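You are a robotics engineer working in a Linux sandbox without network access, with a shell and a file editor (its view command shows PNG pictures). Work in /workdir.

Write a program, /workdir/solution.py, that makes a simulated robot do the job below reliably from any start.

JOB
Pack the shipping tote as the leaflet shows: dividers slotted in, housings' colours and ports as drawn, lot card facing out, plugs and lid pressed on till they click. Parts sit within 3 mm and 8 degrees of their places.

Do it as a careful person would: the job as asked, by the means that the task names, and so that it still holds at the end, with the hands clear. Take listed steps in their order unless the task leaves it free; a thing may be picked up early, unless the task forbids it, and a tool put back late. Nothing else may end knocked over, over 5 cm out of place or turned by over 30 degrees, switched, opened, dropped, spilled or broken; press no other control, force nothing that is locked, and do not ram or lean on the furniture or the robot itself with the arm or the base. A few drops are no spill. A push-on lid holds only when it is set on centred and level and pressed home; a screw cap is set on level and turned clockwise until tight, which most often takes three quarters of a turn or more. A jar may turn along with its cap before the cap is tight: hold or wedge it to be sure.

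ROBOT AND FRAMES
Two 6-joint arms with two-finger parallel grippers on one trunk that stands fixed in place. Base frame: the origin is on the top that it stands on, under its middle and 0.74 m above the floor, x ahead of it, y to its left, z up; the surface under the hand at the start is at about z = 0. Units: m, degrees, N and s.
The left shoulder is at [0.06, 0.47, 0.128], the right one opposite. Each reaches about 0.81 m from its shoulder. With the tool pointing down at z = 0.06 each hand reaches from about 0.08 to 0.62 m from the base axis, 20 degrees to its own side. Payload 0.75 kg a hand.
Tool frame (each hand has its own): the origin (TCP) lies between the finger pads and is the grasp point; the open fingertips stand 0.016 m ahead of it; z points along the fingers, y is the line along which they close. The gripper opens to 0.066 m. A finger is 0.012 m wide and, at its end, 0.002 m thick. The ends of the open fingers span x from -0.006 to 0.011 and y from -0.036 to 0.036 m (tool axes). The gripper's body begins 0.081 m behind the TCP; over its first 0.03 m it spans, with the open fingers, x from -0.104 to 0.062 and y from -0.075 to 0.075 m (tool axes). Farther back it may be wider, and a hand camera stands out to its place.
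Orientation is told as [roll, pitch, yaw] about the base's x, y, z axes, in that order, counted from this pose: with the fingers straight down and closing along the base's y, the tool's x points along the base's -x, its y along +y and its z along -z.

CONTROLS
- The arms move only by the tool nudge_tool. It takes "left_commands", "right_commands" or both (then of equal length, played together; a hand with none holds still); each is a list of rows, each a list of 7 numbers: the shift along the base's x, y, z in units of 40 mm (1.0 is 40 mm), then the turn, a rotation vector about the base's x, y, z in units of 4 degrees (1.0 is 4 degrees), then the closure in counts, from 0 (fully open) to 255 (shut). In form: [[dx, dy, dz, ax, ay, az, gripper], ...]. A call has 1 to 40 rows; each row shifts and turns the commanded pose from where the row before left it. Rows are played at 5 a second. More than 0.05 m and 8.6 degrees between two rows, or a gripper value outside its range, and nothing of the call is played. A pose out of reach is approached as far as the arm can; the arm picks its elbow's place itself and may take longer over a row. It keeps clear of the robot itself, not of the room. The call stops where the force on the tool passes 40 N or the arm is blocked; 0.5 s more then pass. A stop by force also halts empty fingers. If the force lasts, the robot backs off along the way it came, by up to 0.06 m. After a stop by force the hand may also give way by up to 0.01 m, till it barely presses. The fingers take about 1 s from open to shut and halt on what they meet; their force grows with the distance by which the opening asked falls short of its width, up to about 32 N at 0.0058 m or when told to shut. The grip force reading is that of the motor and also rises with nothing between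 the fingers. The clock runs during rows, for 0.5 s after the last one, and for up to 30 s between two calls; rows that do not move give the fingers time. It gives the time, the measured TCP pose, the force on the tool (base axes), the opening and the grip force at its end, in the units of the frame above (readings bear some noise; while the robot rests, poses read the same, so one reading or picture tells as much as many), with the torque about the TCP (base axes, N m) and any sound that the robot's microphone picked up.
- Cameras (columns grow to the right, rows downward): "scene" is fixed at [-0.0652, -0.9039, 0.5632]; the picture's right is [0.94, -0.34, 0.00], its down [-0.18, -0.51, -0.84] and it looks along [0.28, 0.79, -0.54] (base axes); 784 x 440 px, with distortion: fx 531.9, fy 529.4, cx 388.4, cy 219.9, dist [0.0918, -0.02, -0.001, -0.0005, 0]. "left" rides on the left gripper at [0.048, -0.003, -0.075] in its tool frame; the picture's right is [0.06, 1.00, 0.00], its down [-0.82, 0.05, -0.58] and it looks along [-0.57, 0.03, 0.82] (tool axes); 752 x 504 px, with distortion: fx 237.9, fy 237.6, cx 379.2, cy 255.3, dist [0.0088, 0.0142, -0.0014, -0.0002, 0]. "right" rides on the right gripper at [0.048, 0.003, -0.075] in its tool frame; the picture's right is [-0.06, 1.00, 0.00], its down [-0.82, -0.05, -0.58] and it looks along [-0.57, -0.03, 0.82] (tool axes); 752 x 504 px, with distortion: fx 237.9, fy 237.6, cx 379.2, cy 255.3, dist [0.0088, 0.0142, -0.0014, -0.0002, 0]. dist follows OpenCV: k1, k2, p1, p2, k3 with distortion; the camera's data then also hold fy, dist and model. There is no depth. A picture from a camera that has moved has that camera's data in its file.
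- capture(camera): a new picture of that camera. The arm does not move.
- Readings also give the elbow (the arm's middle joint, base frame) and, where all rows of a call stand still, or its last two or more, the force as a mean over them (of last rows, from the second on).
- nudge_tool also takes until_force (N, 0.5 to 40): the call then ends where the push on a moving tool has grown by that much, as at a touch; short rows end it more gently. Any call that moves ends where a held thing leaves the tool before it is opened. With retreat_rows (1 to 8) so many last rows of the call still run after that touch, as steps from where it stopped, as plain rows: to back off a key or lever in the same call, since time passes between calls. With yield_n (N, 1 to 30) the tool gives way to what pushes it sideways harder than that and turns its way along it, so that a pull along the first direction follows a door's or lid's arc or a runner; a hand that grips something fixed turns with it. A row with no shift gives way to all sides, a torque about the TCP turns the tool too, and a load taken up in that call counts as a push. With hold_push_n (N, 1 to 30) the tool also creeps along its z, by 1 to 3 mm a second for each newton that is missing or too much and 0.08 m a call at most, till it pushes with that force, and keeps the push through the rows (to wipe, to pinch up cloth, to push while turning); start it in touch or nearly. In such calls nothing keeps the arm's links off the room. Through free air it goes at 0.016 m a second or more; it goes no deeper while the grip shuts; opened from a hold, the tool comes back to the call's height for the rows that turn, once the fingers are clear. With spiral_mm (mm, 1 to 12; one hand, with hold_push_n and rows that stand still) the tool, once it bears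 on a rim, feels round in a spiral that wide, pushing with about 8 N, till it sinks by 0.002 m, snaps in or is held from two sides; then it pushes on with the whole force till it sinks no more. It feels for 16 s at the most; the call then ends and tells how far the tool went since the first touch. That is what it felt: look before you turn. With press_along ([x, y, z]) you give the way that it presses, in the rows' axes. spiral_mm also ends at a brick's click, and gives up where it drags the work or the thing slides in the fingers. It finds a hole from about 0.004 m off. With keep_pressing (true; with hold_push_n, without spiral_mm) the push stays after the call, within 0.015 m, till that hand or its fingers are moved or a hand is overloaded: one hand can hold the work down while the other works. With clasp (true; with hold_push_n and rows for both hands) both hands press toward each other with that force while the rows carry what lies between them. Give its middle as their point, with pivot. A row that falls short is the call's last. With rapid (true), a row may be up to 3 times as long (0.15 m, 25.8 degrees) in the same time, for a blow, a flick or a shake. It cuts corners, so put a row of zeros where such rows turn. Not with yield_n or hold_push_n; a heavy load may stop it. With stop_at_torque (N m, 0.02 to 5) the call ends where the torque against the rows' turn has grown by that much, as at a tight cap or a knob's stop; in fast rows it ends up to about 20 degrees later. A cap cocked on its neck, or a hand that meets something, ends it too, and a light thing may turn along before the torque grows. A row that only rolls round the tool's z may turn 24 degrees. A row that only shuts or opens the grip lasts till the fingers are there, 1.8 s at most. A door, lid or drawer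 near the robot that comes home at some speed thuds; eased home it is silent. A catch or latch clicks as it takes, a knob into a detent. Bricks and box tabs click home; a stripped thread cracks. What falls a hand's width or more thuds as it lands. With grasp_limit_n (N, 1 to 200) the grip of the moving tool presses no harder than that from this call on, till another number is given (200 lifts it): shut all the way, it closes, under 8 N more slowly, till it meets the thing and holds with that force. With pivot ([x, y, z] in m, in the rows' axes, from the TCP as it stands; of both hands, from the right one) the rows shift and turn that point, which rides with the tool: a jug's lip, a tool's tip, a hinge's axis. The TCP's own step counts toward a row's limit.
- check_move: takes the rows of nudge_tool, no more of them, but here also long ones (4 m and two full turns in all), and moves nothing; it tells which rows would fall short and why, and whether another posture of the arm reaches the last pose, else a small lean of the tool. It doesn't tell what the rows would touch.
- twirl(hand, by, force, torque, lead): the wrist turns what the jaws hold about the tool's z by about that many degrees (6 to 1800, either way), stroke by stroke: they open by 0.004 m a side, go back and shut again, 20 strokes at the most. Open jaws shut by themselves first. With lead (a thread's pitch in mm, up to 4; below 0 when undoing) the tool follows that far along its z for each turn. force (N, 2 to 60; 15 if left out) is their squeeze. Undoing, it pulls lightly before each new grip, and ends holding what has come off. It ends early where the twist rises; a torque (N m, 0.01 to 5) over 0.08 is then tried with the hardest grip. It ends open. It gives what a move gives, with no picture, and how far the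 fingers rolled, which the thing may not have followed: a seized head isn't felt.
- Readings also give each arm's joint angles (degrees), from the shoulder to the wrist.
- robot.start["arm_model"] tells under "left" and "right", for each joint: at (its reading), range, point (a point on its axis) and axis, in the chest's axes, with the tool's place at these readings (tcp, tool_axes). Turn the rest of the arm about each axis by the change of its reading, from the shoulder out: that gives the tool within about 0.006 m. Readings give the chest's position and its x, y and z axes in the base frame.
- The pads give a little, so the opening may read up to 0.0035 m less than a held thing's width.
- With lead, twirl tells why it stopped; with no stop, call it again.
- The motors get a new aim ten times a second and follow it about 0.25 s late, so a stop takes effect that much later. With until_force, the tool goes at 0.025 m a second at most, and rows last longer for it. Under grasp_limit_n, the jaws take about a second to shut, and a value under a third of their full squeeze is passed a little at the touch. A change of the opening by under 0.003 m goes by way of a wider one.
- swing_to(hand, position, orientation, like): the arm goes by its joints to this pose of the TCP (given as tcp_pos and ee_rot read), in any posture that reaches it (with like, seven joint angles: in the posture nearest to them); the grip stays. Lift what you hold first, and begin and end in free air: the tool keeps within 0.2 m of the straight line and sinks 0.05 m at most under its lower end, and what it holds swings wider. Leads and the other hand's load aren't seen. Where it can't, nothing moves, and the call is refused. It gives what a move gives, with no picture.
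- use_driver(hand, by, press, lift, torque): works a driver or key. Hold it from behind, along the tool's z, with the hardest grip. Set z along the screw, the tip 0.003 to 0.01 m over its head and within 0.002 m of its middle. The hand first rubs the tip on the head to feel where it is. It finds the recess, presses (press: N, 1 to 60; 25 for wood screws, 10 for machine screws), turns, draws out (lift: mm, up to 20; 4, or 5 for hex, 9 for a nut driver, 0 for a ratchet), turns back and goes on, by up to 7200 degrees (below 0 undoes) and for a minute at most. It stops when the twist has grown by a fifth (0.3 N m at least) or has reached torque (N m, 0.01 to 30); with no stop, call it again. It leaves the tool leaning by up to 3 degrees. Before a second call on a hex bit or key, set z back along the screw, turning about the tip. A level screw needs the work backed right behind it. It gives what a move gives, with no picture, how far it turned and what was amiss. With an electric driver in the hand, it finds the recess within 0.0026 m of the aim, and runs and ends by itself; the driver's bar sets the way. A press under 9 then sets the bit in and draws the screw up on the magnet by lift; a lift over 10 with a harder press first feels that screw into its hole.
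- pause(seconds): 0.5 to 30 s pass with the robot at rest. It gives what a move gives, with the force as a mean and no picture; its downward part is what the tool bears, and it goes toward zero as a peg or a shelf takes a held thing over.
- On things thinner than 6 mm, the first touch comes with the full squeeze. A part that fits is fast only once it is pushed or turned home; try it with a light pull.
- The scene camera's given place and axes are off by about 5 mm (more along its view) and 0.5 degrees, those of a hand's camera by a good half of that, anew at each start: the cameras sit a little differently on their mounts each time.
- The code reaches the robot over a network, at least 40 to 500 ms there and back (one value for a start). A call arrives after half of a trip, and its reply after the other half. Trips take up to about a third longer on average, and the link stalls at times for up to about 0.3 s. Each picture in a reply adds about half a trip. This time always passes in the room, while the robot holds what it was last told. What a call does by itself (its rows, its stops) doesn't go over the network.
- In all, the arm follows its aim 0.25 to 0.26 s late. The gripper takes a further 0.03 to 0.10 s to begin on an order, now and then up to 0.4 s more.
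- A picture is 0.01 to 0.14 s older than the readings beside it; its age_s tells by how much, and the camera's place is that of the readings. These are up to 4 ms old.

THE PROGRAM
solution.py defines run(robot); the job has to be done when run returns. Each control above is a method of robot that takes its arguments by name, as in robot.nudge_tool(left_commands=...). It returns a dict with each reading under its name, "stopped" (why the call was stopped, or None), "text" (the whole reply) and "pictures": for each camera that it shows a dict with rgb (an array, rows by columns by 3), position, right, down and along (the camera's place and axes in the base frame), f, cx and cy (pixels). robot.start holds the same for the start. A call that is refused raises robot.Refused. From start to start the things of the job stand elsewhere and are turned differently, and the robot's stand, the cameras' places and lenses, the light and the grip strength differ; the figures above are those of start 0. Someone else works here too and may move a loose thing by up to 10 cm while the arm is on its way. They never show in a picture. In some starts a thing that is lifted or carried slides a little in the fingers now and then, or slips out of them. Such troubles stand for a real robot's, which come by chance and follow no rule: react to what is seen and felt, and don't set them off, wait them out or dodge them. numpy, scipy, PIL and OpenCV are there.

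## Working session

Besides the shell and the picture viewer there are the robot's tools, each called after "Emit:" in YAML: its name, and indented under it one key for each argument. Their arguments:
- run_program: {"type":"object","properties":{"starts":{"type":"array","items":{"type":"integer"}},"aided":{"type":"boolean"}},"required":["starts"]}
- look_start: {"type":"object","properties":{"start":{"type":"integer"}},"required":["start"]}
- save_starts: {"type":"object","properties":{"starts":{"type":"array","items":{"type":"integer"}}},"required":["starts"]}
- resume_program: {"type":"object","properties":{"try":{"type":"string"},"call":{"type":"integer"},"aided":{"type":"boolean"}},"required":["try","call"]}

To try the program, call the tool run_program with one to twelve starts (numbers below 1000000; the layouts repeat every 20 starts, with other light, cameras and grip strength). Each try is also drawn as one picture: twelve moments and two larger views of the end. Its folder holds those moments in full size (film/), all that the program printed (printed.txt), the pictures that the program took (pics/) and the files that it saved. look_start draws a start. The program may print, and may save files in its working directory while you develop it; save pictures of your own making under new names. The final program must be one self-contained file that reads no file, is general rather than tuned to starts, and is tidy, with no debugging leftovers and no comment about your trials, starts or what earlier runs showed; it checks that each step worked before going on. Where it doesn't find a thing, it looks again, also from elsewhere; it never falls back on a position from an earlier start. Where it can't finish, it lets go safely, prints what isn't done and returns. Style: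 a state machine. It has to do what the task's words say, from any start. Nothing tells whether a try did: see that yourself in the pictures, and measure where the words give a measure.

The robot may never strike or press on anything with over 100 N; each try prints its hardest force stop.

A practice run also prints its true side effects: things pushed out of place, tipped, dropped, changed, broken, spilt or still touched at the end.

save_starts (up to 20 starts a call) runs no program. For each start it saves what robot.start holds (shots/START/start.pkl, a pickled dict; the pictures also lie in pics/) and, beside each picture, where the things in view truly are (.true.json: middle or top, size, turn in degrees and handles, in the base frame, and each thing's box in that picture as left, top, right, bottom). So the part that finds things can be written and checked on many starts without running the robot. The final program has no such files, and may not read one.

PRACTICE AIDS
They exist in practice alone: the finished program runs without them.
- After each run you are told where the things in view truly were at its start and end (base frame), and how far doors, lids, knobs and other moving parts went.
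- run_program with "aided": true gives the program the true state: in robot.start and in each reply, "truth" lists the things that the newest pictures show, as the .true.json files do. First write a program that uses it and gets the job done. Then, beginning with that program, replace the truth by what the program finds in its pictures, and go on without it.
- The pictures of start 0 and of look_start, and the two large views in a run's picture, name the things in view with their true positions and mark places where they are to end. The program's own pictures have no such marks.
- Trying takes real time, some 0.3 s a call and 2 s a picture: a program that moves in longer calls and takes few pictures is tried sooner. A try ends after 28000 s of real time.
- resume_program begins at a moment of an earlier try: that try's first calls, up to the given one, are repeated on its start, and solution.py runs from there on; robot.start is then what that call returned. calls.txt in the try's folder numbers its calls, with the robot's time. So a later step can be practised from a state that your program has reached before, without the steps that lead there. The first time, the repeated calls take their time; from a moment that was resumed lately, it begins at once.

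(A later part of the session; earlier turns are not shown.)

View /workdir/v/m.png

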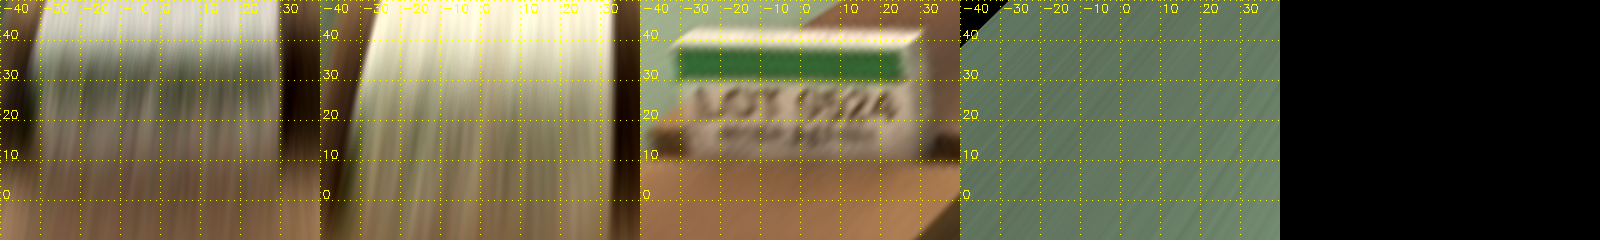

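```bash
cd /workdir; python3 - <<'E'
p='/workdir/src/20_shapes.py';s=open(p).read()
s=s.replace('def plate(name, size, grips, twins=2, mark=None):','def plate(name, size, grips, colour=WHITE, twins=2, mark=None):')
s=s.replace('Shape(name, WHITE, body, body.edges(WHITE), [body], grips, twins,','Shape(name, colour, body, body.edges(colour), [body], grips, twins,')
s=s.replace('[(0, 3.5)], 1,','[(0, 3.5)], WHITE | GREEN, 1,').replace('(32.5, 36)','(33, 37)').replace('patch((-28, 28), (-1, -1), (26, 28))','patch((-27, 27), (-1, -1), (16, 28))')
open(p,'w').write(s)
p='/workdir/src/30_vision.py';s=open(p).read()
s=s.replace('''    def brightness(self, points):
        pixels = self.project(points)
        return self._at(self.image, pixels)[:, 0].mean() if self.shows(pixels).all() else np.nan
''','''    def contrast(self, mark, pose):
        """How plainly a mark shows, from -1 to 1; None if it would not be in sight."""
        pixels = self.project(apply(pose, np.stack([mark.dark, mark.light])))
        shown = self.shows(pixels)
        if (unit(apply(inverse(pose), self.eye) - mark.dark[0]) @ mark.normal < 0.25
                or shown.mean(1).min() < 0.5):
            return None
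        dark, light = (self._at(self.red, pixels) * shown).sum(1) / shown.sum(1)
        return (light - dark) / (light + dark + 1)
''')
s=s.replace('''        self.image = cv2''','''        self.red = rgb[..., 0]
        self.image = cv2''')
open(p,'w').write(s)
E
cat > src/60_recognition.py <<'E'

# --------------------------------------------------------------- recognition

WOOD_HEIGHT, SLOT_FLOOR, PLUG_STEM = 0.015, 0.005, 0.006


def on_table(pose, mm, degrees, height=1.5, lean=0.3):
    """The covariance, in a thing's own axes, for a thing that may slide on the table."""
    into = adjoint(frame(pose[:3, :3].T))
    return into @ spread((mm, mm, height), (lean, lean, degrees)) @ into.T


def in_workspace(point):
    return -0.06 < point[0] < 0.72 and abs(point[1]) < 0.68


def match(view, thing, covariance, screens=(), search=True):
    """Fits a thing near its supposed pose, first by its outline if that is asked for."""
    shape = thing.shape
    start = view.search(shape.body, shape.colour, thing.pose, covariance) if search else None
    screens = [(None, solid) for solid in shape.solids] + list(screens)
    return view.fit(shape.edges, thing.pose, covariance, screens, start, reach=8)


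def faced(view, thing):
    """A box turned so that its mark is where the picture shows it; None if that is unclear."""
    mark, middle = thing.shape.mark, thing.shape.body.middle
    if mark is None:
        return thing
    turns = (np.eye(4), turn_z(np.pi), turn_x(np.pi), turn_y(np.pi))
    poses = [thing.pose @ shift(*middle) @ turn @ shift(*-middle) for turn in turns]
    contrasts = [view.contrast(mark, pose) for pose in poses]
    best = max((c for c in contrasts if c is not None), default=None)
    if best is None or 0.08 <= best <= 0.13:
        return None
    return Thing(thing.shape, poses[contrasts.index(best if best > 0.1 else None)])


def guesses(view, pixels, shape, wood):
    """The ways in which a thing of this shape could lie under a patch."""
    for turn in shape.rests:
        lying = Thing(shape, shape.resting(np.eye(4), turn))
        place, _, _ = view.footprint(pixels, lying.middle[2] + 2 * MM)
        if lying.upright and any(block.distance(apply(inverse(pose), place[:3, 3])) <= 0
                                 for pose, block in wood):
            foot = (SLOT_FLOOR if shape.colour & WHITE
                    else WOOD_HEIGHT - PLUG_STEM * (shape is PLUG))
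            place = raised(view.footprint(pixels, lying.middle[2] + foot + 2 * MM)[0], foot)
        if shape is PLUG:
            headings = [0] if abs(turn[2, 2]) > 0.9 else [0, np.pi]
        else:
            headings = [0, np.pi / 2] if shape.mark is not None and shape is not CARD else [0]
        for yaw in headings:
            yield lying.within(place @ turn_z(yaw))


def recognise(view, pixels, shapes, wood):
    """The thing that best explains a patch, if any does."""
    rough = [(view.overlap(pixels, guess.corners), guess)
             for shape in shapes for guess in guesses(view, pixels, shape, wood)]
    least = max(0.3, 0.7 * max(overlap for overlap, _ in rough))
    best, best_score = None, 1.1
    for guess in (guess for overlap, guess in rough if overlap > least):
        size = guess.shape.body.half[0] / MM
        fit = match(view, guess, on_table(guess.pose, 2 + size / 25, min(200 / size, 8)), wood)
        thing = Thing(guess.shape, fit.pose)
        score = view.overlap(pixels, thing.corners) + 0.7 * fit.share + 0.08 * thing.upright
        if score > best_score:
            best, best_score = thing, score
    return best


def whole(view, pixels):
    """Whether a patch lies clear of the picture's border and of what covers it."""
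    outline = cv2.convexHull(pixels.astype(np.int32))
    return bool(view.shows(outline + np.array(list(product((-2, 2), repeat=2))), 1).all())


def parts_in(view, shapes, wood):
    """All things of these shapes that a picture shows whole."""
    plates = [shape for shape in shapes if shape.colour & WHITE]
    groups = [([s], s.colour) for s in shapes if s not in plates] + [(plates, WHITE | GREEN)]
    for group, colour in groups:
        for pixels in view.blobs(colour, 25, closed=3) if group else ():
            middle = view.locate(pixels.mean(0), 0.015)[0]
            if in_workspace(middle) and length(middle - view.eye) < 0.55 and whole(view, pixels):
                thing = recognise(view, pixels, group, wood)
                if thing is not None:
                    yield thing


def wood_in(view):
    """The wooden rack and board, as far as a picture shows them."""
    patches = list(view.blobs(WOOD, 60, opened=5))
    if not patches:
        return
    cell, corner = 0.004, np.array([-0.2, -0.8])
    cells = (view.locate(np.vstack(patches)[::2], WOOD_HEIGHT * 0.8)[:, :2] - corner) / cell
    ground = np.zeros((400, 400), np.uint8)
    ground[tuple(np.clip(np.rint(cells), 0, 399).astype(int).T)] = 1
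    ground = cv2.morphologyEx(ground, cv2.MORPH_CLOSE, np.ones((9, 9), np.uint8))
    count, labels = cv2.connectedComponents(ground)
    for label in range(1, count):
        pose, long, wide = rectangle(np.argwhere(labels == label) * cell + corner)
        if 0.04 < wide and long < 0.2 and in_workspace(pose[:3, 3]):
            x, y = long / 2 / MM, wide / 2 / MM
            yield Thing(obstacle("wood", Block((-x, x), (-y, y), (0, WOOD_HEIGHT / MM))), pose)


def totes_in(view):
    """The places of grey patches that are about as large as the tote."""
    for pixels in view.blobs(NEUTRAL, 2500, opened=13, closed=3):
        pose, long, wide = view.footprint(pixels, 0.04)
        if 0.14 < long < 0.36 and 0.09 < wide < 0.26 and in_workspace(pose[:3, 3]):
            yield from (pose, pose @ turn_z(np.pi / 2))


def holder_side(view, pose):
    """The tote's pose, turned so that its card holder is on the yellow; None if unclear."""
    top = patch((-33, 33), (-85, -71), (20, 20))
    poses = [pose, pose @ turn_z(np.pi)]
    shares = [view.share(apply(turned, top), YELLOW) for turned in poses]
    return poses[np.argmax(shares)] if max(shares) > 0.15 + min(shares) else None


def leaflet_in(view, near):
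    guess = near @ LEAFLET_LEAN
    covariance = on_table(guess, 70, 5, 3, 0.5)
    start = view.search(LEAFLET.body, WHITE, guess, covariance, rim=0.02, rounds=9)
    fit = view.fit(LEAFLET.edges, guess, covariance, start=start)
    return Thing(LEAFLET, fit.pose) if fit.good(0.6, 60) else None


def wall_behind(table_points):
    """The wall, taken to rise from the far edge of what was seen of the table."""
    sides = [table_points[table_points[:, 1] * side > 0.2] for side in (1, -1)]
    if min(len(side) for side in sides) < 50:
        return None
    poses = [turn_z(angle * DEG) for angle in range(-25, 26)]
    reaches = np.array([[np.percentile(side @ pose[:3, 0], 99.8) for side in sides]
                        for pose in poses])
    best = np.argmin(np.ptp(reaches, axis=1))
    return Thing(obstacle("wall", Block((0, 300), (-1000, 1000), (0, 1000))),
                 poses[best] @ shift(reaches[best].max()))

E
cat > dev/t2.py <<'E'
from vw import *
import time
ims=[]
for s in [6,8,13]:
    get,n=views(s);TP=[]
    for i in [10,11,12,15,16,18]+list(range(n-9,n)):
        v=get(i);t=time.time();L=leaflet_in(v,standing(.5,-.05))
        if L: v.cover(L.corners)
        W=list(wood_in(v));wood=[x for w in W for x in w.solids]
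        P=[faced(v,p) or p for p in parts_in(v,PARTS,wood)];rep=[]
        for p in P:
            c=[t for t in v.c['truth'] if t['name'].split()[-1]==p.shape.name.split()[-1] and ('divider' not in t['name'] or t['name']==p.shape.name)]
            if p.shape is LID: rep.append('lid');continue
            e=as_step(inverse(tpose(min(c,key=lambda t:length(p.middle-t['centre']))))@p.pose)*U if c else np.full(6,99)
            a=abs(wrap(e[5]*DEG*p.shape.twins))/p.shape.twins/DEG*(p.shape is not PLUG)
            rep.append(p.shape.name[:3]+('' if length(e[:3])<10 and a<5 and p.upright else '!%d/%d/%d'%(length(e[:3]),a,p.upright)))
        print(s,i,L and np.round(L.pose[:2,3]*1e3),[np.round(w.shape.body.half[:2]*2e3).tolist() for w in W],*rep,'%.1fs'%(time.time()-t))
E
python3 build.py -; cd dev; python3 t2.py
```

```text
6 10 [476. -79.] [[122.0, 108.0]] pur plu!120/0/0 lot!5/179/1 sho sho lon 0.6s
6 11 [474. -50.] [] pur 0.1s
6 12 None [] lid 0.1s
6 15 None [[123.0, 108.0]] lid lot!5/179/1 sho sho 0.2s
6 16 None [[138.0, 108.0], [133.0, 115.0]] plu sho sho sho!330/29/1 0.6s
6 18 [478. -72.] [[116.0, 85.0]] pur plu!113/0/1 0.3s
6 52 [475. -64.] [[155.0, 121.0], [115.0, 64.0]] pur pur pur plu plu plu!112/0/1 0.7s
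6 53 None [[84.0, 52.0]] pur ora plu!111/0/1 plu plu lid 0.9s
6 54 None [] pur pur plu plu 0.6s
6 55 None [[96.0, 84.0]] pur plu!111/0/1 plu plu plu!10/0/1 0.8s
6 56 [470. -80.] [] pur 0.1s
6 57 None [] ora!16/127/0 plu plu!10/0/1 0.5s
6 58 [472. -73.] [[116.0, 64.0]] pur pur ora plu!110/0/1 0.5s
6 59 None [[112.0, 76.0]] plu!10/0/1 plu plu!10/0/1 0.5s
6 60 None [[108.0, 72.0]] pur plu plu 0.5s
8 10 [546. -29.] [[122.0, 107.0]] lot!5/179/1 sho sho 0.2s
8 11 None [[107.0, 50.0]] pur 0.2s
8 12 [541. -50.] [] pur lid 0.2s
8 15 None [[124.0, 108.0]] lot!5/179/1 sho 0.2s
8 16 [544.  81.] [[138.0, 108.0], [136.0, 116.0]] pur pur sho sho 0.4s
8 18 [535. -32.] [[122.0, 112.0]] pur!11/0/1 pur sho 0.4s
8 45 None [[76.0, 72.0]] ora ora plu 0.4s
8 46 None [[112.0, 76.0]] ora plu plu plu plu plu 0.9s
8 47 None [[116.0, 44.0], [112.0, 76.0]] pur pur pur ora plu plu lot!208/113/0 0.8s
8 48 None [[96.0, 84.0]] ora ora plu 0.5s
8 49 [ 543. -122.] [] pur pur ora 0.3s
8 50 None [[120.0, 80.0]] ora ora plu!74/0/1 plu plu plu plu 0.9s
8 51 [541. -42.] [[120.0, 76.0]] pur pur plu plu 0.5s
8 52 None [[116.0, 76.0]] ora plu plu plu 0.5s
8 53 [541. -31.] [[116.0, 76.0]] pur ora plu plu 0.5s
13 10 [520. -40.] [[128.0, 107.0]] lot 0.1s
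13 11 None [[135.0, 106.0]] sho lon 0.3s
13 12 None [] 0.1s
13 15 None [[114.0, 107.0]] lid sho sho 0.2s
13 16 None [[136.0, 107.0], [125.0, 114.0]] pur sho sho 0.4s
13 18 [519. -34.] [[125.0, 115.0]] pur lot!12/178/1 sho 0.3s
13 48 None [] pur plu 0.4s
13 49 None [] pur 0.2s
13 50 [536. -41.] [] ora ora!19/127/0 ora plu plu plu!60/0/1 plu 1.0s
13 51 [518. -40.] [[84.0, 80.0]] pur plu!60/0/1 plu 0.5s
13 52 None [[112.0, 76.0]] ora plu!60/0/1 plu plu plu 0.8s
13 53 None [[115.0, 77.0]] pur pur ora plu plu 0.8s
13 54 None [[137.0, 126.0], [112.0, 52.0]] pur pur ora plu plu 0.9s
13 55 None [] pur ora plu!59/0/1 0.4s
13 56 None [] pur!14/0/0 pur plu plu 0.6s
```

```bash
cd /workdir; cat > src/70_scene.py <<'E'

# --------------------------------------------------------------------- scene

def robot_solids():
    """The arms' feet and the camera pole between them."""
    solids = [(np.eye(4), Drum(52, (0, 100))), (np.eye(4), Block((-200, 15), (-25, 25), (0, 500)))]
    for x, y, _ in SHOULDERS.values():
        solids += [(shift(x, y), Drum(105, (0, 20))), (shift(x, y), Drum(72, (0, 165)))]
    return solids


def nearby(solids, point, radius):
    return [(inverse(pose), solid) for pose, solid in solids
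            if solid.distance(apply(inverse(pose), point)) < radius]


def clearance(points, near):
    return min((solid.distance(apply(into, points)).min() for into, solid in near), default=1.0)


class Scene:
    """What is known of the table: loose parts, fixtures, the tote and what is in it."""

    def __init__(self, robot):
        self.robot = robot
        self.calibration = Calibration(SHOULDERS)
        self.arms = [Arm(robot, name, self.calibration) for name in SHOULDERS]
        self.table_colours = {}
        self.loose, self.wood, self.packed = [], [], []
        self.leaflet = self.wall = None
        self.table_points = np.zeros((0, 3))

    @property
    def tote(self):
        return self.calibration.tote

    def other(self, arm):
        return self.arms[arm is self.arms[0]]

    def wood_solids(self):
        return [solid for thing in self.wood for solid in thing.solids]

    def tote_solids(self, but=None):
        if self.tote is None:
            return []
        things = [Thing(TOTE, np.eye(4))] + [thing for thing in self.packed if thing is not but]
        return [solid for thing in things for solid in thing.within(self.tote).solids]

    def obstacles(self, but=None):
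        things = [self.leaflet, self.wall] + self.wood + self.loose
        return ROBOT_SOLIDS + self.tote_solids() + [
            solid for thing in things if thing not in (None, but) for solid in thing.solids]

    def capture(self, arm):
        """A new picture, whose camera pose also brings the arm's readings up to date."""
        picture = self.robot.capture(camera=arm.name)["pictures"][arm.name]
        arm.q = backward(arm.shoulder, camera_pose(picture) @ inverse(arm.given_mount))
        self.calibration.arm_moved(arm.name, arm.q)
        view = View(picture, arm.tool @ arm.mount, self.table_colours.get(arm.name))
        self.table_colours[arm.name] = view.table_colour
        return view

    def calibrate_camera(self, arm):
        """Finds where a camera sits on its hand from how the open fingers look."""
        view = self.capture(arm)
        view.pose = np.eye(4)
        into = adjoint(arm.given_mount)
        fit = view.fit(finger_edges(arm.opening), inverse(arm.given_mount),
                       into @ spread(2.5, 0.2) @ into.T, reach=25)
        if fit.good(0.8):
            arm.mount = inverse(fit.pose)
        return fit.good(0.8)

    def look(self, arm):
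        view = self.capture(arm)
        for hull in finger_hulls(arm.opening):
            view.cover(apply(arm.tool, hull))
        return view

    def screens(self, arm):
        """What the hands put between an arm's camera and the table."""
        other = self.other(arm)
        half = other.opening / 2 / MM
        fingers = [Block((-10, 14), (-half - 12, half + 12), (-10, 17)),
                   Block((-30, 26), (-half - 26, half + 26), (-81, -10))]
        held = [hand.held.within(hand.tool) for hand in self.arms if hand.held]
        return ([(other.tool, solid) for solid in HAND_SOLIDS + fingers]
                + [solid for thing in held for solid in thing.solids])

    def track_tote(self, arm, view, mm=0.1, degrees=0.05, least=0.7):
        """Fits the tote, which may have moved so much, and learns from it if it fits."""
        slopes, doubt = self.calibration.tote_doubt(arm.name, arm.q)
        moved = spread((mm, mm, 0), (0, 0, degrees))
        doubt = doubt + moved
        screens = [(None, solid) for solid in TOTE.solids] + self.screens(arm)
        screens += [solid for thing in self.packed if thing.shape in (CARD, LID)
                    for solid in thing.within(self.tote).solids]
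        starts = [None]
        if np.trace(doubt[:3, :3]) > (6 * MM) ** 2:
            filled = NEUTRAL | (PURPLE | ORANGE | RED | WOOD) * bool(self.packed)
            starts = [view.search(TOTE.body, filled, self.tote, doubt, rim)
                      for rim in (0.008, 0.02)] + starts
        fit = max((view.fit(TOTE.edges, self.tote, doubt, screens, start) for start in starts),
                  key=lambda fit: fit.share * min(fit.count, 100))
        if not fit.good(least, 40):
            return False
        self.calibration.learn(slopes, moved, doubt, fit)
        view.pose = arm.tool @ arm.mount
        return True

    def find_tote(self, arm, view):
        """Seeks the tote anywhere in a picture."""
        for guess in totes_in(view):
            doubt = self.calibration.doubt(arm.name, arm.q, guess) + on_table(guess, 20, 12, 0, 0)
            fit = match(view, Thing(TOTE, guess), doubt, self.screens(arm))
            pose = holder_side(view, fit.pose) if fit.good(0.5, 60) else None
            if pose is not None:
                self.calibration.tote = standing(*pose[:2, 3], heading(pose))
                if self.track_tote(arm, view, 15, 4, 0.8):
                    return True
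        return False

    def notice(self, view, shapes=PARTS):
        """Takes in the loose parts and the fixtures that a picture shows."""
        view.cover(self.leaflet.corners)
        table = max(view.blobs(TABLE, 5000, opened=7), key=len, default=None)
        if table is not None:
            points = view.locate(table[::20], 0)
            points = points[length(points - view.eye) < 2.3 * view.eye[2]]
            self.table_points = np.vstack([self.table_points, points])
        for wood in wood_in(view):
            same = [old for old in self.wood if length(old.middle - wood.middle) < 0.09]
            best = max(same + [wood], key=lambda thing: np.prod(thing.shape.body.half))
            self.wood = [old for old in self.wood if old not in same] + [best]
        view.cover(apply(self.tote, TOTE.body.corners), 1)
        for thing in parts_in(view, shapes, self.wood_solids()):
            self.remember(faced(view, thing) or thing)

    def remember(self, thing):
        self.loose = [old for old in self.loose
                      if length((old.middle - thing.middle)[:2]) > 0.018] + [thing]

    def forget(self, thing):
        self.loose = [old for old in self.loose if old is not thing]


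ROBOT_SOLIDS = robot_solids()

E
cat > src/80_planner.py <<'E'

# ------------------------------------------------------------------ planning

HOVER = 0.055


def viewpoint(subject, azimuth, elevation, distance):
    """The tool pose that puts a subject in the part of the picture above the fingers."""
    return (shift(*subject) @ turn_z(azimuth) @ turn_y(elevation - 90 * DEG) @ shift(z=distance)
            @ turn_y(11 * DEG) @ DOWNWARD @ shift(-0.048, 0, 0.075))


def bearing(arm, point):
    return np.arctan2(point[1] - arm.shoulder[1], point[0] - arm.shoulder[0])


@dataclass
class Leg:
    """One pick and place: the arm, the tool's pose on the part, and the part's two poses."""
    arm: Arm
    grip: Grip
    grasp: np.ndarray
    source: np.ndarray
    target: np.ndarray
    cost: float
    final: bool = True

    @property
    def opening(self):
        return opening_for(self.grip)


def opening_for(grip):
    return min(grip.width + 0.016, WIDEST)


def grasps(shape):
    """The ways to hold a shape, as a grip and the tool's pose in the shape's frame."""
    spins = [0] if shape.twins > 1 else [0, np.pi]
    for grip, spin, tilt in product(shape.grips, spins, np.arange(-180, 180, 15) * DEG):
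        yield grip, (grip.frame @ turn_z(spin) @ turn_y(tilt) @ DOWNWARD
                     @ shift(*grip.depth * UP - FINGERTIP))


class Planner:
    """Chooses grasps and ways on which the hands keep clear, and takes the arms along them."""

    def __init__(self, scene):
        self.scene = scene

    @staticmethod
    def home(arm):
        return arm.posture(standing(0.3, arm.shoulder[1] * 0.92, 0, 0.2) @ DOWNWARD)

    def room(self, arm, postures, solids):
        """How near the hand and its load come to anything, at each of these postures."""
        points = [HAND_POINTS, finger_points(arm.asked_opening)[::3]]
        if arm.held:
            points.append(apply(arm.held.pose, arm.held.shape.body.skeleton()))
        tools = [self.scene.calibration.tool(arm.name, q) for q in postures]
        swept = np.array([apply(tool, np.vstack(points)) for tool in tools])
        room = swept[..., 2].min(1)
        for pose, solid in solids:
            room = np.minimum(room, solid.distance(apply(inverse(pose), swept)).min(1))
        return room

    def _surroundings(self, arm):
        other = self.scene.other(arm)
        held = other.held.within(other.tool).solids if other.held else []
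        return self.scene.obstacles() + [(other.tool, solid) for solid in HAND_SOLIDS] + held

    def route(self, arm, goal):
        """Postures by which an arm gets to another without a touch; None if there are none."""
        solids = self._surroundings(arm)
        drawn_in = [np.r_[q[0], self.home(arm)[1:5], q[5]] for q in (arm.q, goal)]
        high = [np.clip(arm.posture(raised(self.scene.calibration.tool(arm.name, q), 0.05)),
                        arm.LOW, arm.HIGH) for q in (arm.q, goal)]
        ends = self.room(arm, [arm.q, goal], solids).min()
        best, best_room = None, min(ends - 2 * MM, 6 * MM)
        for via in ([], high, drawn_in[:1], drawn_in[1:], drawn_in, [high[0], *drawn_in, high[1]]):
            way = [arm.q, *via, goal]
            steps = [np.linspace(a, b, int(abs((b - a) * (3, 3, 2, 1, 1, 1)).max() / 0.15) + 2)
                     for a, b in zip(way, way[1:])]
            room = self.room(arm, np.vstack(steps), solids).min()
            if room > min(ends - 2 * MM, 0.02):
                return way[1:]
            if room > best_room:
                best, best_room = way[1:], room
        return best

    def park(self, arm):
        home = self.home(arm)
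        if abs(arm.q - home)[:5].max() > 8 * DEG:
            arm.follow(self.route(arm, home) or [home])

    def travel(self, arm, pose, alone=True):
        """Takes a hand to a pose, with the other one out of the way; tells if it could."""
        goal, other = arm.posture(pose), self.scene.other(arm)
        if not arm.allows(goal):
            return False
        if alone and other.tool[1, 3] * np.sign(other.shoulder[1]) < 0.36:
            self.park(other)
        route = self.route(arm, goal)
        if route:
            arm.follow(route)
        return bool(route)

    def view_from(self, arm, poses, alone=True, room=0.02):
        """Takes a hand to the first of these poses that is free."""
        solids = self.scene.obstacles() if alone else self._surroundings(arm)
        return any(arm.allows(arm.posture(pose))
                   and self.room(arm, [arm.posture(pose)], solids)[0] > room
                   and self.travel(arm, pose, alone) for pose in poses)

    def effort(self, arm, pose, opening, near):
        """How awkward a tool pose and the way down to it are; infinite if impossible."""
        if pose[2, 2] > -np.cos(62 * DEG):
            return np.inf
        low, high = arm.posture(pose), arm.posture(raised(pose, HOVER + 0.01))
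        if not (arm.allows(low) and arm.allows(high) and abs(low[5]) < 166 * DEG):
            return np.inf
        body, fingers = apply(pose, HAND_POINTS), apply(pose, finger_points(opening))
        body_room = min(clearance(np.vstack([body, body + HOVER * UP]), near), body[:, 2].min())
        finger_room = clearance(fingers, near)
        if body_room < 6 * MM or finger_room < -1.5 * MM:
            return np.inf
        lean = np.arccos(np.clip(-pose[2, 2], -1, 1))
        return ((lean / (25 * DEG)) ** 2 + (max(55 * DEG - high[2], 0) / (20 * DEG)) ** 2
                + 0.3 * (low[5] / np.pi) ** 2 + max(1 - body_room / 0.025, 0) * 3
                + max(1 - finger_room / 0.005, 0) * 2)

    def leg(self, part, target, arms=None, solids=None):
        """The easiest pick and place that takes a part to a pose; None if there is none."""
        solids = solids or self.scene.obstacles(but=part)
        near_source, near_target = (nearby(solids, pose[:3, 3], 0.19) for pose in (part.pose, target))
        best = None
        for arm, (grip, grasp) in product(arms or self.scene.arms, grasps(part.shape)):
            cost, ends = 0.0, []
            for pose, opening, near in ((part.pose, opening_for(grip), near_source),
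                                        (target, grip.width, near_target)):
                poses = part.shape.alike(pose)
                if cost < np.inf and length(pose[:2, 3] - arm.shoulder[:2]) < 0.78:
                    efforts = [self.effort(arm, p @ grasp, opening, near) for p in poses]
                    cost += min(efforts)
                    ends.append(poses[np.argmin(efforts)])
            if len(ends) == 2 and cost < (best.cost if best else np.inf):
                best = Leg(arm, grip, grasp, *ends, cost)
        return best

    def free_places(self, part, preference):
        """Places on the table with room for a part, the best by that measure first."""
        grid = np.array(list(product(np.arange(0.05, 0.55, 0.01), np.arange(-0.5, 0.5, 0.01),
                                     [0.012])))
        room = np.min([solid.distance(apply(inverse(pose), grid))
                       for pose, solid in self.scene.obstacles(but=part)], axis=0)
        room -= length(part.shape.body.half[:2])
        cost = np.where(room > 0.016, preference(grid) + np.maximum(0.035 - room, 0), np.inf)
        while cost.min() < np.inf:
            best = grid[np.argmin(cost)]
            yield standing(*best[:2])
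            cost[length(grid - best) < 0.04] = np.inf

    def relay(self, part, target):
        """The first of two legs by way of the table, with the cost of both."""
        def stretch(points):
            return np.max([length((points - arm.shoulder)[:, :2]) for arm in self.scene.arms], 0)

        solids, best = self.scene.obstacles(but=part), None
        yaws = np.arange(0, 359 / part.shape.twins, 30) * DEG
        for place in islice(self.free_places(part, stretch), 5):
            for halfway in (place @ turn_z(yaw) for yaw in yaws):
                second = self.leg(Thing(part.shape, halfway), target, solids=solids)
                if second is None or best and second.cost > best.cost:
                    continue
                first = self.leg(part, halfway, solids=solids)
                if first and (best is None or first.cost + second.cost < best.cost):
                    best = replace(first, cost=first.cost + second.cost, final=False)
        return best

    def plan(self, part, target):
        """The next leg of a part's way to its place."""
        return self.leg(part, target) or self.relay(part, target)

E
cat > src/90_packer.py <<'E'

# ------------------------------------------------------------------- packing

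class Packer:
    def __init__(self, robot):
        self.scene = Scene(robot)
        self.planner = Planner(self.scene)
        self.left, self.right = self.scene.arms

    def prepare(self):
        """Draws the hands back, places the cameras on them and finds the leaflet."""
        for arm in (self.right, self.left):
            arm.move(shift(0.27 - arm.tool[0, 3], 0, max(0.24 - arm.tool[2, 3], 0)) @ arm.tool, 0.2)
            for lean, y in ((25, 0.38), (35, 0.3), (10, 0.45), (0, 0.25)):
                pose = standing(0.3, y * np.sign(arm.shoulder[1]), 0, 0.22) @ turn_y(lean * DEG)
                arm.follow([arm.posture(pose @ DOWNWARD)])
                if self.scene.calibrate_camera(arm):
                    break
        self.find_leaflet()

    def find_leaflet(self):
        for y, elevation in ((0.0, 42), (0.08, 55), (-0.05, 50)):
            pose = viewpoint((0.52, y, 0.06), -8 * DEG, elevation * DEG, 0.38)
            if self.planner.view_from(self.left, [pose]):
                leaflet = leaflet_in(self.scene.look(self.left), standing(0.5, -0.04))
                if leaflet:
                    self.scene.leaflet = leaflet
                    return
        raise Trouble("the leaflet's stand is not in sight")

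    def find_tote(self):
        for x, y in ((0.25, 0.05), (0.17, 0.05), (0.33, 0.05), (0.25, -0.06), (0.25, 0.16)):
            for arm in self.scene.arms:
                poses = [viewpoint((x, y, 0), 0, elevation * DEG, 0.36) for elevation in (85, 75, 65)]
                poses += [viewpoint((x, y, 0), bearing(arm, (x, y)), elevation * DEG, 0.36) for elevation in (75, 65, 55)]
                if self.planner.view_from(arm, poses) and self.scene.find_tote(arm, self.scene.look(arm)):
                    return
        raise Trouble("the tote is not in sight")

    def calibrate_arms(self):
        """Each hand looks at the tote from several sides, to learn its arm's errors."""
        looks = ((0, 70, 0.3), (0, 62, 0.19), (35, 80, 0.23), (-40, 75, 0.21), (80, 85, 0.19),
                 (0, 45, 0.27), (25, 50, 0.25), (-25, 50, 0.25), (0, 55, 0.36), (0, 35, 0.3))
        for arm in self.scene.arms:
            learnt = 0
            for turn, elevation, distance in looks:
                middle = apply(self.scene.tote, (0, 0, 0.04))
                azimuth = bearing(arm, middle) + turn * DEG * np.sign(arm.shoulder[1])
                pose = viewpoint(middle, azimuth, elevation * DEG, distance)
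                if learnt < 5 and self.planner.view_from(arm, [pose], room=0.03):
                    learnt += self.scene.track_tote(arm, self.scene.look(arm), least=0.8)
            if learnt < 3:
                raise Trouble("the tote is not where it was")

    def survey(self):
        for arm, x, y in ((self.right, 0.13, -0.27), (self.right, 0.27, -0.3), (self.right, 0.41, -0.33), (self.right, 0.56, -0.4),
                          (self.left, 0.42, 0.04), (self.left, 0.23, 0.33), (self.left, 0.5, 0.42)):
            poses = [viewpoint((x, y, 0), azimuth, elevation * DEG, 0.33)
                     for elevation in (80, 70, 60, 50) for azimuth in (0, bearing(arm, (x, y)))]
            if self.planner.view_from(arm, poses):
                view = self.scene.look(arm)
                self.scene.track_tote(arm, view, least=0.8)
                self.scene.notice(view)
        self.scene.wall = wall_behind(self.scene.table_points)

E
python3 - <<'E'
def sub(p,*prs):
    p='/workdir/src/'+p;s=open(p).read()
    for a,b in zip(prs[::2],prs[1::2]):
        assert a in s,(p,a);s=s.replace(a,b)
    open(p,'w').write(s)
open('/workdir/ed.py','w').write('''import glob
def path(p): return glob.glob('/workdir/src/'+p+'*')[0] if not p.startswith('/') else p
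def sub(p,*prs):
    p=path(p);s=open(p).read()
    for a,b in zip(prs[::2],prs[1::2]):
        assert s.count(a)==1,(p,a,s.count(a));s=s.replace(a,b)
    open(p,'w').write(s)
def cut(p,a,b,new):
    "replace from a up to (not including) b"
    p=path(p);s=open(p).read();assert s.count(a)==1,(a,s.count(a));i=s.index(a);j=s.index(b,i+len(a)) if b else len(s)
    open(p,'w').write(s[:i]+new+s[j:])
''')
sub('10_geometry.py','import dataclass','import dataclass, replace','import product','import islice, product')
sub('30_vision.py','table_colour=(125, 143, 117)):','table_colour=None):','np.array(table_colour, np.float32)','(125, 143, 117) if table_colour is None else table_colour')
sub('50_arm.py','        self.mount = inverse(forward(self.shoulder, self.q)) @ camera_pose(picture)\n','        self.given_mount = inverse(forward(self.shoulder, self.q)) @ camera_pose(picture)\n        self.mount = self.given_mount\n')
sub('40_calibration.py','''    def tote_may_have_moved(self, mm, degrees):
        self.covariance[:6, :6] += spread((mm, mm, 0), (0, 0, degrees))

''','','''    def learn(self, slopes, doubt, fit):
''','''    def learn(self, slopes, moved, doubt, fit):
        self.covariance[:6, :6] += moved
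''')
E
cat > dev/wrap.py <<'E'
import pickle as _pk,time as _tm,sys as _sy,traceback as _tb,os as _os
np.set_printoptions(precision=1,suppress=True,linewidth=200)
U=np.array([1e3,1e3,1e3,57.3,57.3,57.3])
class Rec:
    def __init__(s,r):
        s.r=r;s.start=r.start;s.Refused=r.Refused;s.n=0;s.t=0;s.f=open('rec.pkl','wb');s.dump('start',{},r.start)
    def dump(s,m,k,r):
        r=dict(r);r['pictures']={c:{a:b for a,b in p.items() if a!='rgb'} for c,p in r.get('pictures',{}).items()};_pk.dump((m,k,r),s.f);s.f.flush()
    def __getattr__(s,m):
        def f(**k):
            r=getattr(s.r,m)(**k);s.n+=1;s.t=r.get('time_s',s.t);s.dump(m,k,r)
            x=[l for l in r['text'].split('\n') if not l.startswith(('left_','right_','time_s','chest','left joints','right joints'))]
            if x and m!='capture': log('   TEXT',x)
            return r
        return f
G={}
def log(*a): print('%3d'%G['r'].n,*a,file=G['f'],flush=True)
def hook(cls,name,after=None,before=None):
    f=getattr(cls,name)
    def g(s,*a,**k):
        if before: before(s,*a,**k)
        r=f(s,*a,**k)
        if after: after(s,r,*a,**k)
        return r
    setattr(cls,name,g)
def _fit(s,r,e,g,*a,**k): G['fit']=(r,g);G['view']=s
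hook(View,'fit',_fit)
def _learn(s,sl,m,d,f): G['inn']=(f,as_step(inverse(s.tote)@f.pose)*U)
hook(Calibration,'learn',None,_learn)
hook(Scene,'track_tote',lambda s,r,arm,*a,**k:log('  tote',arm.name,*(('%.2f %d'%(G['inn'][0].share,G['inn'][0].count),G['inn'][1]) if r else ('FAIL %.2f %d'%(G['fit'][0].share,G['fit'][0].count),))))
def desc(t): return '%s(%d,%d,%d y%d%s)'%(t.shape.name[:4],*(t.middle*1e3),heading(t.pose)/DEG,'' if t.upright else ' FALLEN')
def begin(robot):
    G['r']=robot if hasattr(robot,'replay') else Rec(robot);G['f']=_sy.stdout if hasattr(robot,'replay') else open('log.txt','w');return G['r']
E
cat > dev/x3.py <<'E'
def run(robot):
    p=G['p']=Packer(begin(robot));t=_tm.process_time()
    p.prepare();p.find_tote();p.calibrate_arms();p.find_leaflet();p.survey()
    log(*map(desc,p.scene.loose+p.scene.wood+[p.scene.leaflet]),p.scene.wall and desc(p.scene.wall),_tm.process_time()-t)
E
python3 build.py dev/wrap.py dev/x3.py
```

```text
(no output)
```

Emit:
run_program:
  starts: [0,2]
  aided: true

```text
start 0: the program crashed; ended at 15 s after 10 calls; force stops 0; side effects: none; picture: runs/009_start0/film.png
truly, at the start (base frame, m): shipping tote middle [0.234, 0.033, 0.025], turned -97.0 degrees; long divider middle [0.235, 0.339, 0.021], turned -86.0 degrees; short divider middle [0.201, 0.336, 0.021], turned -86.0 degrees; short divider middle [0.167, 0.334, 0.021], turned -86.0 degrees; lot card middle [0.133, 0.331, 0.025], turned -86.0 degrees; valve housing middle [0.399, 0.082, 0.011], turned 151.0 degrees; valve housing middle [0.183, -0.396, 0.011], turned -156.0 degrees; valve housing middle [0.362, -0.169, 0.011], turned -44.0 degrees; valve housing middle [0.218, -0.501, 0.011], turned 100.0 degrees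; valve housing middle [0.386, -0.016, 0.011], turned -40.0 degrees; valve housing middle [0.241, -0.197, 0.011], turned -161.0 degrees; port plug middle [0.09, -0.103, 0.011], turned -152.0 degrees; port plug middle [0.297, -0.277, 0.011], turned -121.0 degrees; port plug middle [0.401, -0.343, 0.011], turned 80.0 degrees; port plug middle [0.42, -0.124, 0.011], turned 31.0 degrees; port plug middle [0.42, -0.451, 0.011], turned 146.0 degrees
truly, at the end (base frame, m): shipping tote middle [0.234, 0.033, 0.025], turned -97.0 degrees; long divider middle [0.235, 0.339, 0.021], turned -86.0 degrees; short divider middle [0.201, 0.336, 0.021], turned -86.0 degrees; short divider middle [0.167, 0.334, 0.021], turned -86.0 degrees; lot card middle [0.133, 0.331, 0.025], turned -86.0 degrees; valve housing middle [0.399, 0.082, 0.011], turned 151.0 degrees; valve housing middle [0.183, -0.396, 0.011], turned -156.0 degrees; valve housing middle [0.362, -0.169, 0.011], turned -44.0 degrees; valve housing middle [0.218, -0.501, 0.011], turned 100.0 degrees; valve housing middle [0.386, -0.016, 0.011], turned -40.0 degrees; valve housing middle [0.241, -0.197, 0.011], turned -161.0 degrees; port plug middle [0.09, -0.103, 0.011], turned -152.0 degrees; port plug middle [0.297, -0.277, 0.011], turned -121.0 degrees; port plug middle [0.401, -0.343, 0.011], turned 80.0 degrees; port plug middle [0.42, -0.124, 0.011], turned 31.0 degrees; port plug middle [0.42, -0.451, 0.011], turned 146.0 degrees
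Traceback (most recent call last):
  File "solution.py", line 1535, in run
    p.prepare();p.find_tote();p.calibrate_arms();p.find_leaflet();p.survey()
                ~~~~~~~~~~~^^
  File "solution.py", line 1467, in find_tote
    if self.planner.view_from(arm, poses) and self.scene.find_tote(arm, self.scene.look(arm)):
                                              ~~~~~~~~~~~~~~~~~~~~^^^^^^^^^^^^^^^^^^^^^^^^^^^
  File "solution.py", line 1219, in find_tote
    if self.track_tote(arm, view, 15, 4, 0.8):
       ~~~~~~~~~~~~~~~^^^^^^^^^^^^^^^^^^^^^^^
  File "solution.py", line 1520, in g
    if after: after(s,r,*a,**k)
              ~~~~~^^^^^^^^^^^^
  File "solution.py", line 1527, in <lambda>
    hook(Scene,'track_tote',lambda s,r,arm,*a,**k:log('  tote',arm.name,*(('%.2f %d'%(G['inn'][0].share,G['inn'][0].count),G['inn'][1]) if r else ('FAIL %.2f %d'%(G['fit'][0].share,G['fit'][0].count),))))
                                                  ~~~^^^^^^^^^^^^^^^^^^^^^^^^^^^^^^^^^^^^^^^^^^^^^^^^^^^^^^^^^^^^^^^^^^^^^^^^^^^^^^^^^^^^^^^^^^^^^^^^^^^^^^^^^^^^^^^^^^^^^^^^^^^^^^^^^^^^^^^^^^^^^^^^^^^^^^
  File "solution.py", line 1514, in log
    def log(*a): print('%3d'%G['r'].n,*a,file=G['f'],flush=True)
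                       ~~~~~^~~~~~~~~
TypeError: %d format: a real number is required, not function

start 2: the program crashed; ended at 14 s after 10 calls; force stops 0; side effects: none; picture: runs/009_start2/film.png
truly, at the start (base frame, m): shipping tote middle [0.341, 0.058, 0.025], turned -84.0 degrees; long divider middle [0.365, 0.378, 0.021], turned -83.0 degrees; short divider middle [0.332, 0.374, 0.021], turned -83.0 degrees; short divider middle [0.298, 0.37, 0.021], turned -83.0 degrees; lot card middle [0.264, 0.366, 0.025], turned -83.0 degrees; valve housing middle [0.366, -0.139, 0.011], turned 147.0 degrees; valve housing middle [0.494, -0.281, 0.011], turned -122.0 degrees; valve housing middle [0.475, -0.018, 0.011], turned 53.0 degrees; valve housing middle [0.383, -0.501, 0.011], turned -82.0 degrees; valve housing middle [0.253, -0.245, 0.011], turned -49.0 degrees; valve housing middle [0.417, -0.284, 0.011], turned -175.0 degrees; port plug middle [0.354, -0.259, 0.011], turned 77.0 degrees; port plug middle [0.199, -0.059, 0.011], turned -173.0 degrees; port plug middle [0.544, -0.358, 0.011], turned 132.0 degrees; port plug middle [0.315, -0.204, 0.011], turned -28.0 degrees; port plug middle [0.295, -0.136, 0.011], turned -32.0 degrees
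truly, at the end (base frame, m): shipping tote middle [0.341, 0.058, 0.025], turned -84.0 degrees; long divider middle [0.365, 0.378, 0.021], turned -83.0 degrees; short divider middle [0.332, 0.374, 0.021], turned -83.0 degrees; short divider middle [0.298, 0.37, 0.021], turned -83.0 degrees; lot card middle [0.264, 0.366, 0.025], turned -83.0 degrees; valve housing middle [0.366, -0.139, 0.011], turned 147.0 degrees; valve housing middle [0.494, -0.281, 0.011], turned -122.0 degrees; valve housing middle [0.475, -0.018, 0.011], turned 53.0 degrees; valve housing middle [0.383, -0.501, 0.011], turned -82.0 degrees; valve housing middle [0.253, -0.245, 0.011], turned -49.0 degrees; valve housing middle [0.417, -0.284, 0.011], turned -175.0 degrees; port plug middle [0.354, -0.259, 0.011], turned 77.0 degrees; port plug middle [0.199, -0.059, 0.011], turned -173.0 degrees; port plug middle [0.544, -0.358, 0.011], turned 132.0 degrees; port plug middle [0.315, -0.204, 0.011], turned -28.0 degrees; port plug middle [0.295, -0.136, 0.011], turned -32.0 degrees
Traceback (most recent call last):
  File "solution.py", line 1535, in run
    p.prepare();p.find_tote();p.calibrate_arms();p.find_leaflet();p.survey()
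                ~~~~~~~~~~~^^
  File "solution.py", line 1467, in find_tote
    if self.planner.view_from(arm, poses) and self.scene.find_tote(arm, self.scene.look(arm)):
                                              ~~~~~~~~~~~~~~~~~~~~^^^^^^^^^^^^^^^^^^^^^^^^^^^
  File "solution.py", line 1219, in find_tote
    if self.track_tote(arm, view, 15, 4, 0.8):
       ~~~~~~~~~~~~~~~^^^^^^^^^^^^^^^^^^^^^^^
  File "solution.py", line 1520, in g
    if after: after(s,r,*a,**k)
              ~~~~~^^^^^^^^^^^^
  File "solution.py", line 1527, in <lambda>
    hook(Scene,'track_tote',lambda s,r,arm,*a,**k:log('  tote',arm.name,*(('%.2f %d'%(G['inn'][0].share,G['inn'][0].count),G['inn'][1]) if r else ('FAIL %.2f %d'%(G['fit'][0].share,G['fit'][0].count),))))
                                                  ~~~^^^^^^^^^^^^^^^^^^^^^^^^^^^^^^^^^^^^^^^^^^^^^^^^^^^^^^^^^^^^^^^^^^^^^^^^^^^^^^^^^^^^^^^^^^^^^^^^^^^^^^^^^^^^^^^^^^^^^^^^^^^^^^^^^^^^^^^^^^^^^^^^^^^^^^
  File "solution.py", line 1514, in log
    def log(*a): print('%3d'%G['r'].n,*a,file=G['f'],flush=True)
                       ~~~~~^~~~~~~~~
TypeError: %d format: a real number is required, not function
```

```bash
cd /workdir; cat runs/009*/log.txt
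```

```text
cat: 'runs/009*/log.txt': No such file or directory
```

```bash
cd /workdir; python3 - <<'E'
from ed import *
cut('/workdir/dev/wrap.py','def begin(robot)',None,'''def run(robot):
    rp=type(robot).__name__=='Replay';G['r']=robot if rp else Rec(robot);G['f']=robot.out if rp else open('log.txt','w');t=_tm.process_time()
    try: main(G['r'])
    except Exception as e:
        if rp: raise
        log(_tb.format_exc(limit=-3));print('CRASH',repr(e))
    log('cpu %.0f'%(_tm.process_time()-t))
''')
sub('/workdir/dev/x3.py','def run(','def main(','begin(robot)','robot')
E
python3 build.py dev/wrap.py dev/x3.py; wc -l src/*
```

```text
  156 src/10_geometry.py
  297 src/20_shapes.py
  267 src/30_vision.py
   82 src/40_calibration.py
  153 src/50_arm.py
  145 src/60_recognition.py
  148 src/70_scene.py
  183 src/80_planner.py
   65 src/90_packer.py
 1496 total
```

Emit:
run_program:
  starts: [0]
  aided: true

```text
start 0: the program ran to its end; ended at 52 s after 30 calls; force stops 0; side effects: none; picture: runs/010_start0/film.png
truly, at the start (base frame, m): shipping tote middle [0.234, 0.033, 0.025], turned -97.0 degrees; long divider middle [0.235, 0.339, 0.021], turned -86.0 degrees; short divider middle [0.201, 0.336, 0.021], turned -86.0 degrees; short divider middle [0.167, 0.334, 0.021], turned -86.0 degrees; lot card middle [0.133, 0.331, 0.025], turned -86.0 degrees; valve housing middle [0.399, 0.082, 0.011], turned 151.0 degrees; valve housing middle [0.183, -0.396, 0.011], turned -156.0 degrees; valve housing middle [0.362, -0.169, 0.011], turned -44.0 degrees; valve housing middle [0.218, -0.501, 0.011], turned 100.0 degrees; valve housing middle [0.386, -0.016, 0.011], turned -40.0 degrees; valve housing middle [0.241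, -0.197, 0.011], turned -161.0 degrees; port plug middle [0.09, -0.103, 0.011], turned -152.0 degrees; port plug middle [0.297, -0.277, 0.011], turned -121.0 degrees; port plug middle [0.401, -0.343, 0.011], turned 80.0 degrees; port plug middle [0.42, -0.124, 0.011], turned 31.0 degrees; port plug middle [0.42, -0.451, 0.011], turned 146.0 degrees
truly, at the end (base frame, m): shipping tote middle [0.234, 0.033, 0.025], turned -97.0 degrees; long divider middle [0.235, 0.339, 0.021], turned -86.0 degrees; short divider middle [0.201, 0.336, 0.021], turned -86.0 degrees; short divider middle [0.167, 0.334, 0.021], turned -86.0 degrees; lot card middle [0.133, 0.331, 0.025], turned -86.0 degrees; valve housing middle [0.399, 0.082, 0.011], turned 151.0 degrees; valve housing middle [0.183, -0.396, 0.011], turned -156.0 degrees; valve housing middle [0.362, -0.169, 0.011], turned -44.0 degrees; valve housing middle [0.218, -0.501, 0.011], turned 100.0 degrees; valve housing middle [0.386, -0.016, 0.011], turned -40.0 degrees; valve housing middle [0.241, -0.197, 0.011], turned -161.0 degrees; port plug middle [0.09, -0.103, 0.011], turned -152.0 degrees; port plug middle [0.297, -0.277, 0.011], turned -121.0 degrees; port plug middle [0.401, -0.343, 0.011], turned 80.0 degrees; port plug middle [0.42, -0.124, 0.011], turned 31.0 degrees; port plug middle [0.42, -0.451, 0.011], turned 146.0 degrees
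CRASH Trouble('the right arm fell short')
```

```bash
cd /workdir; cat runs/010*/log.txt
```

```text
 10   tote left 1.00 408 [ 0.   0.2 -0.3 -0.9  0.6  0. ]
 12   tote left 0.94 359 [ 0.1 -0.1  0.3 -0.3 -0.4 -0.1]
 14   tote left 1.00 286 [ 1.4 -0.7  0.8 -0.1 -0.1 -0.2]
 16   tote left 0.99 334 [ 0.4 -0.3  0.5 -0.  -0.   0. ]
 18   tote left 1.00 252 [-0.7  0.2  0.3  0.1  0.1 -0.1]
 20   tote left 0.98 248 [ 0.5  0.1  0.2  0.   0.1 -0. ]
 23   tote right 0.87 268 [ 10.8 -20.5  -0.7  -5.1  -0.1  -0.3]
 25   tote right 0.88 224 [-0.9 -0.5  0.2  0.1 -0.1  0.1]
 27   tote right 0.96 300 [ 0.8 -0.7  0.9 -0.1  0.   0.1]
 29   tote right FAIL 0.78 186
 30 Traceback (most recent call last):
  File "solution.py", line 1361, in <genexpr>
    and self.travel(arm, pose, alone) for pose in poses)
        ~~~~~~~~~~~^^^^^^^^^^^^^^^^^^
  File "solution.py", line 1353, in travel
    arm.follow(route)
    ~~~~~~~~~~^^^^^^^
  File "solution.py", line 908, in follow
    raise Trouble(f"the {self.name} arm fell short")
<run_path>.Trouble: the right arm fell short

 30 cpu 1
```

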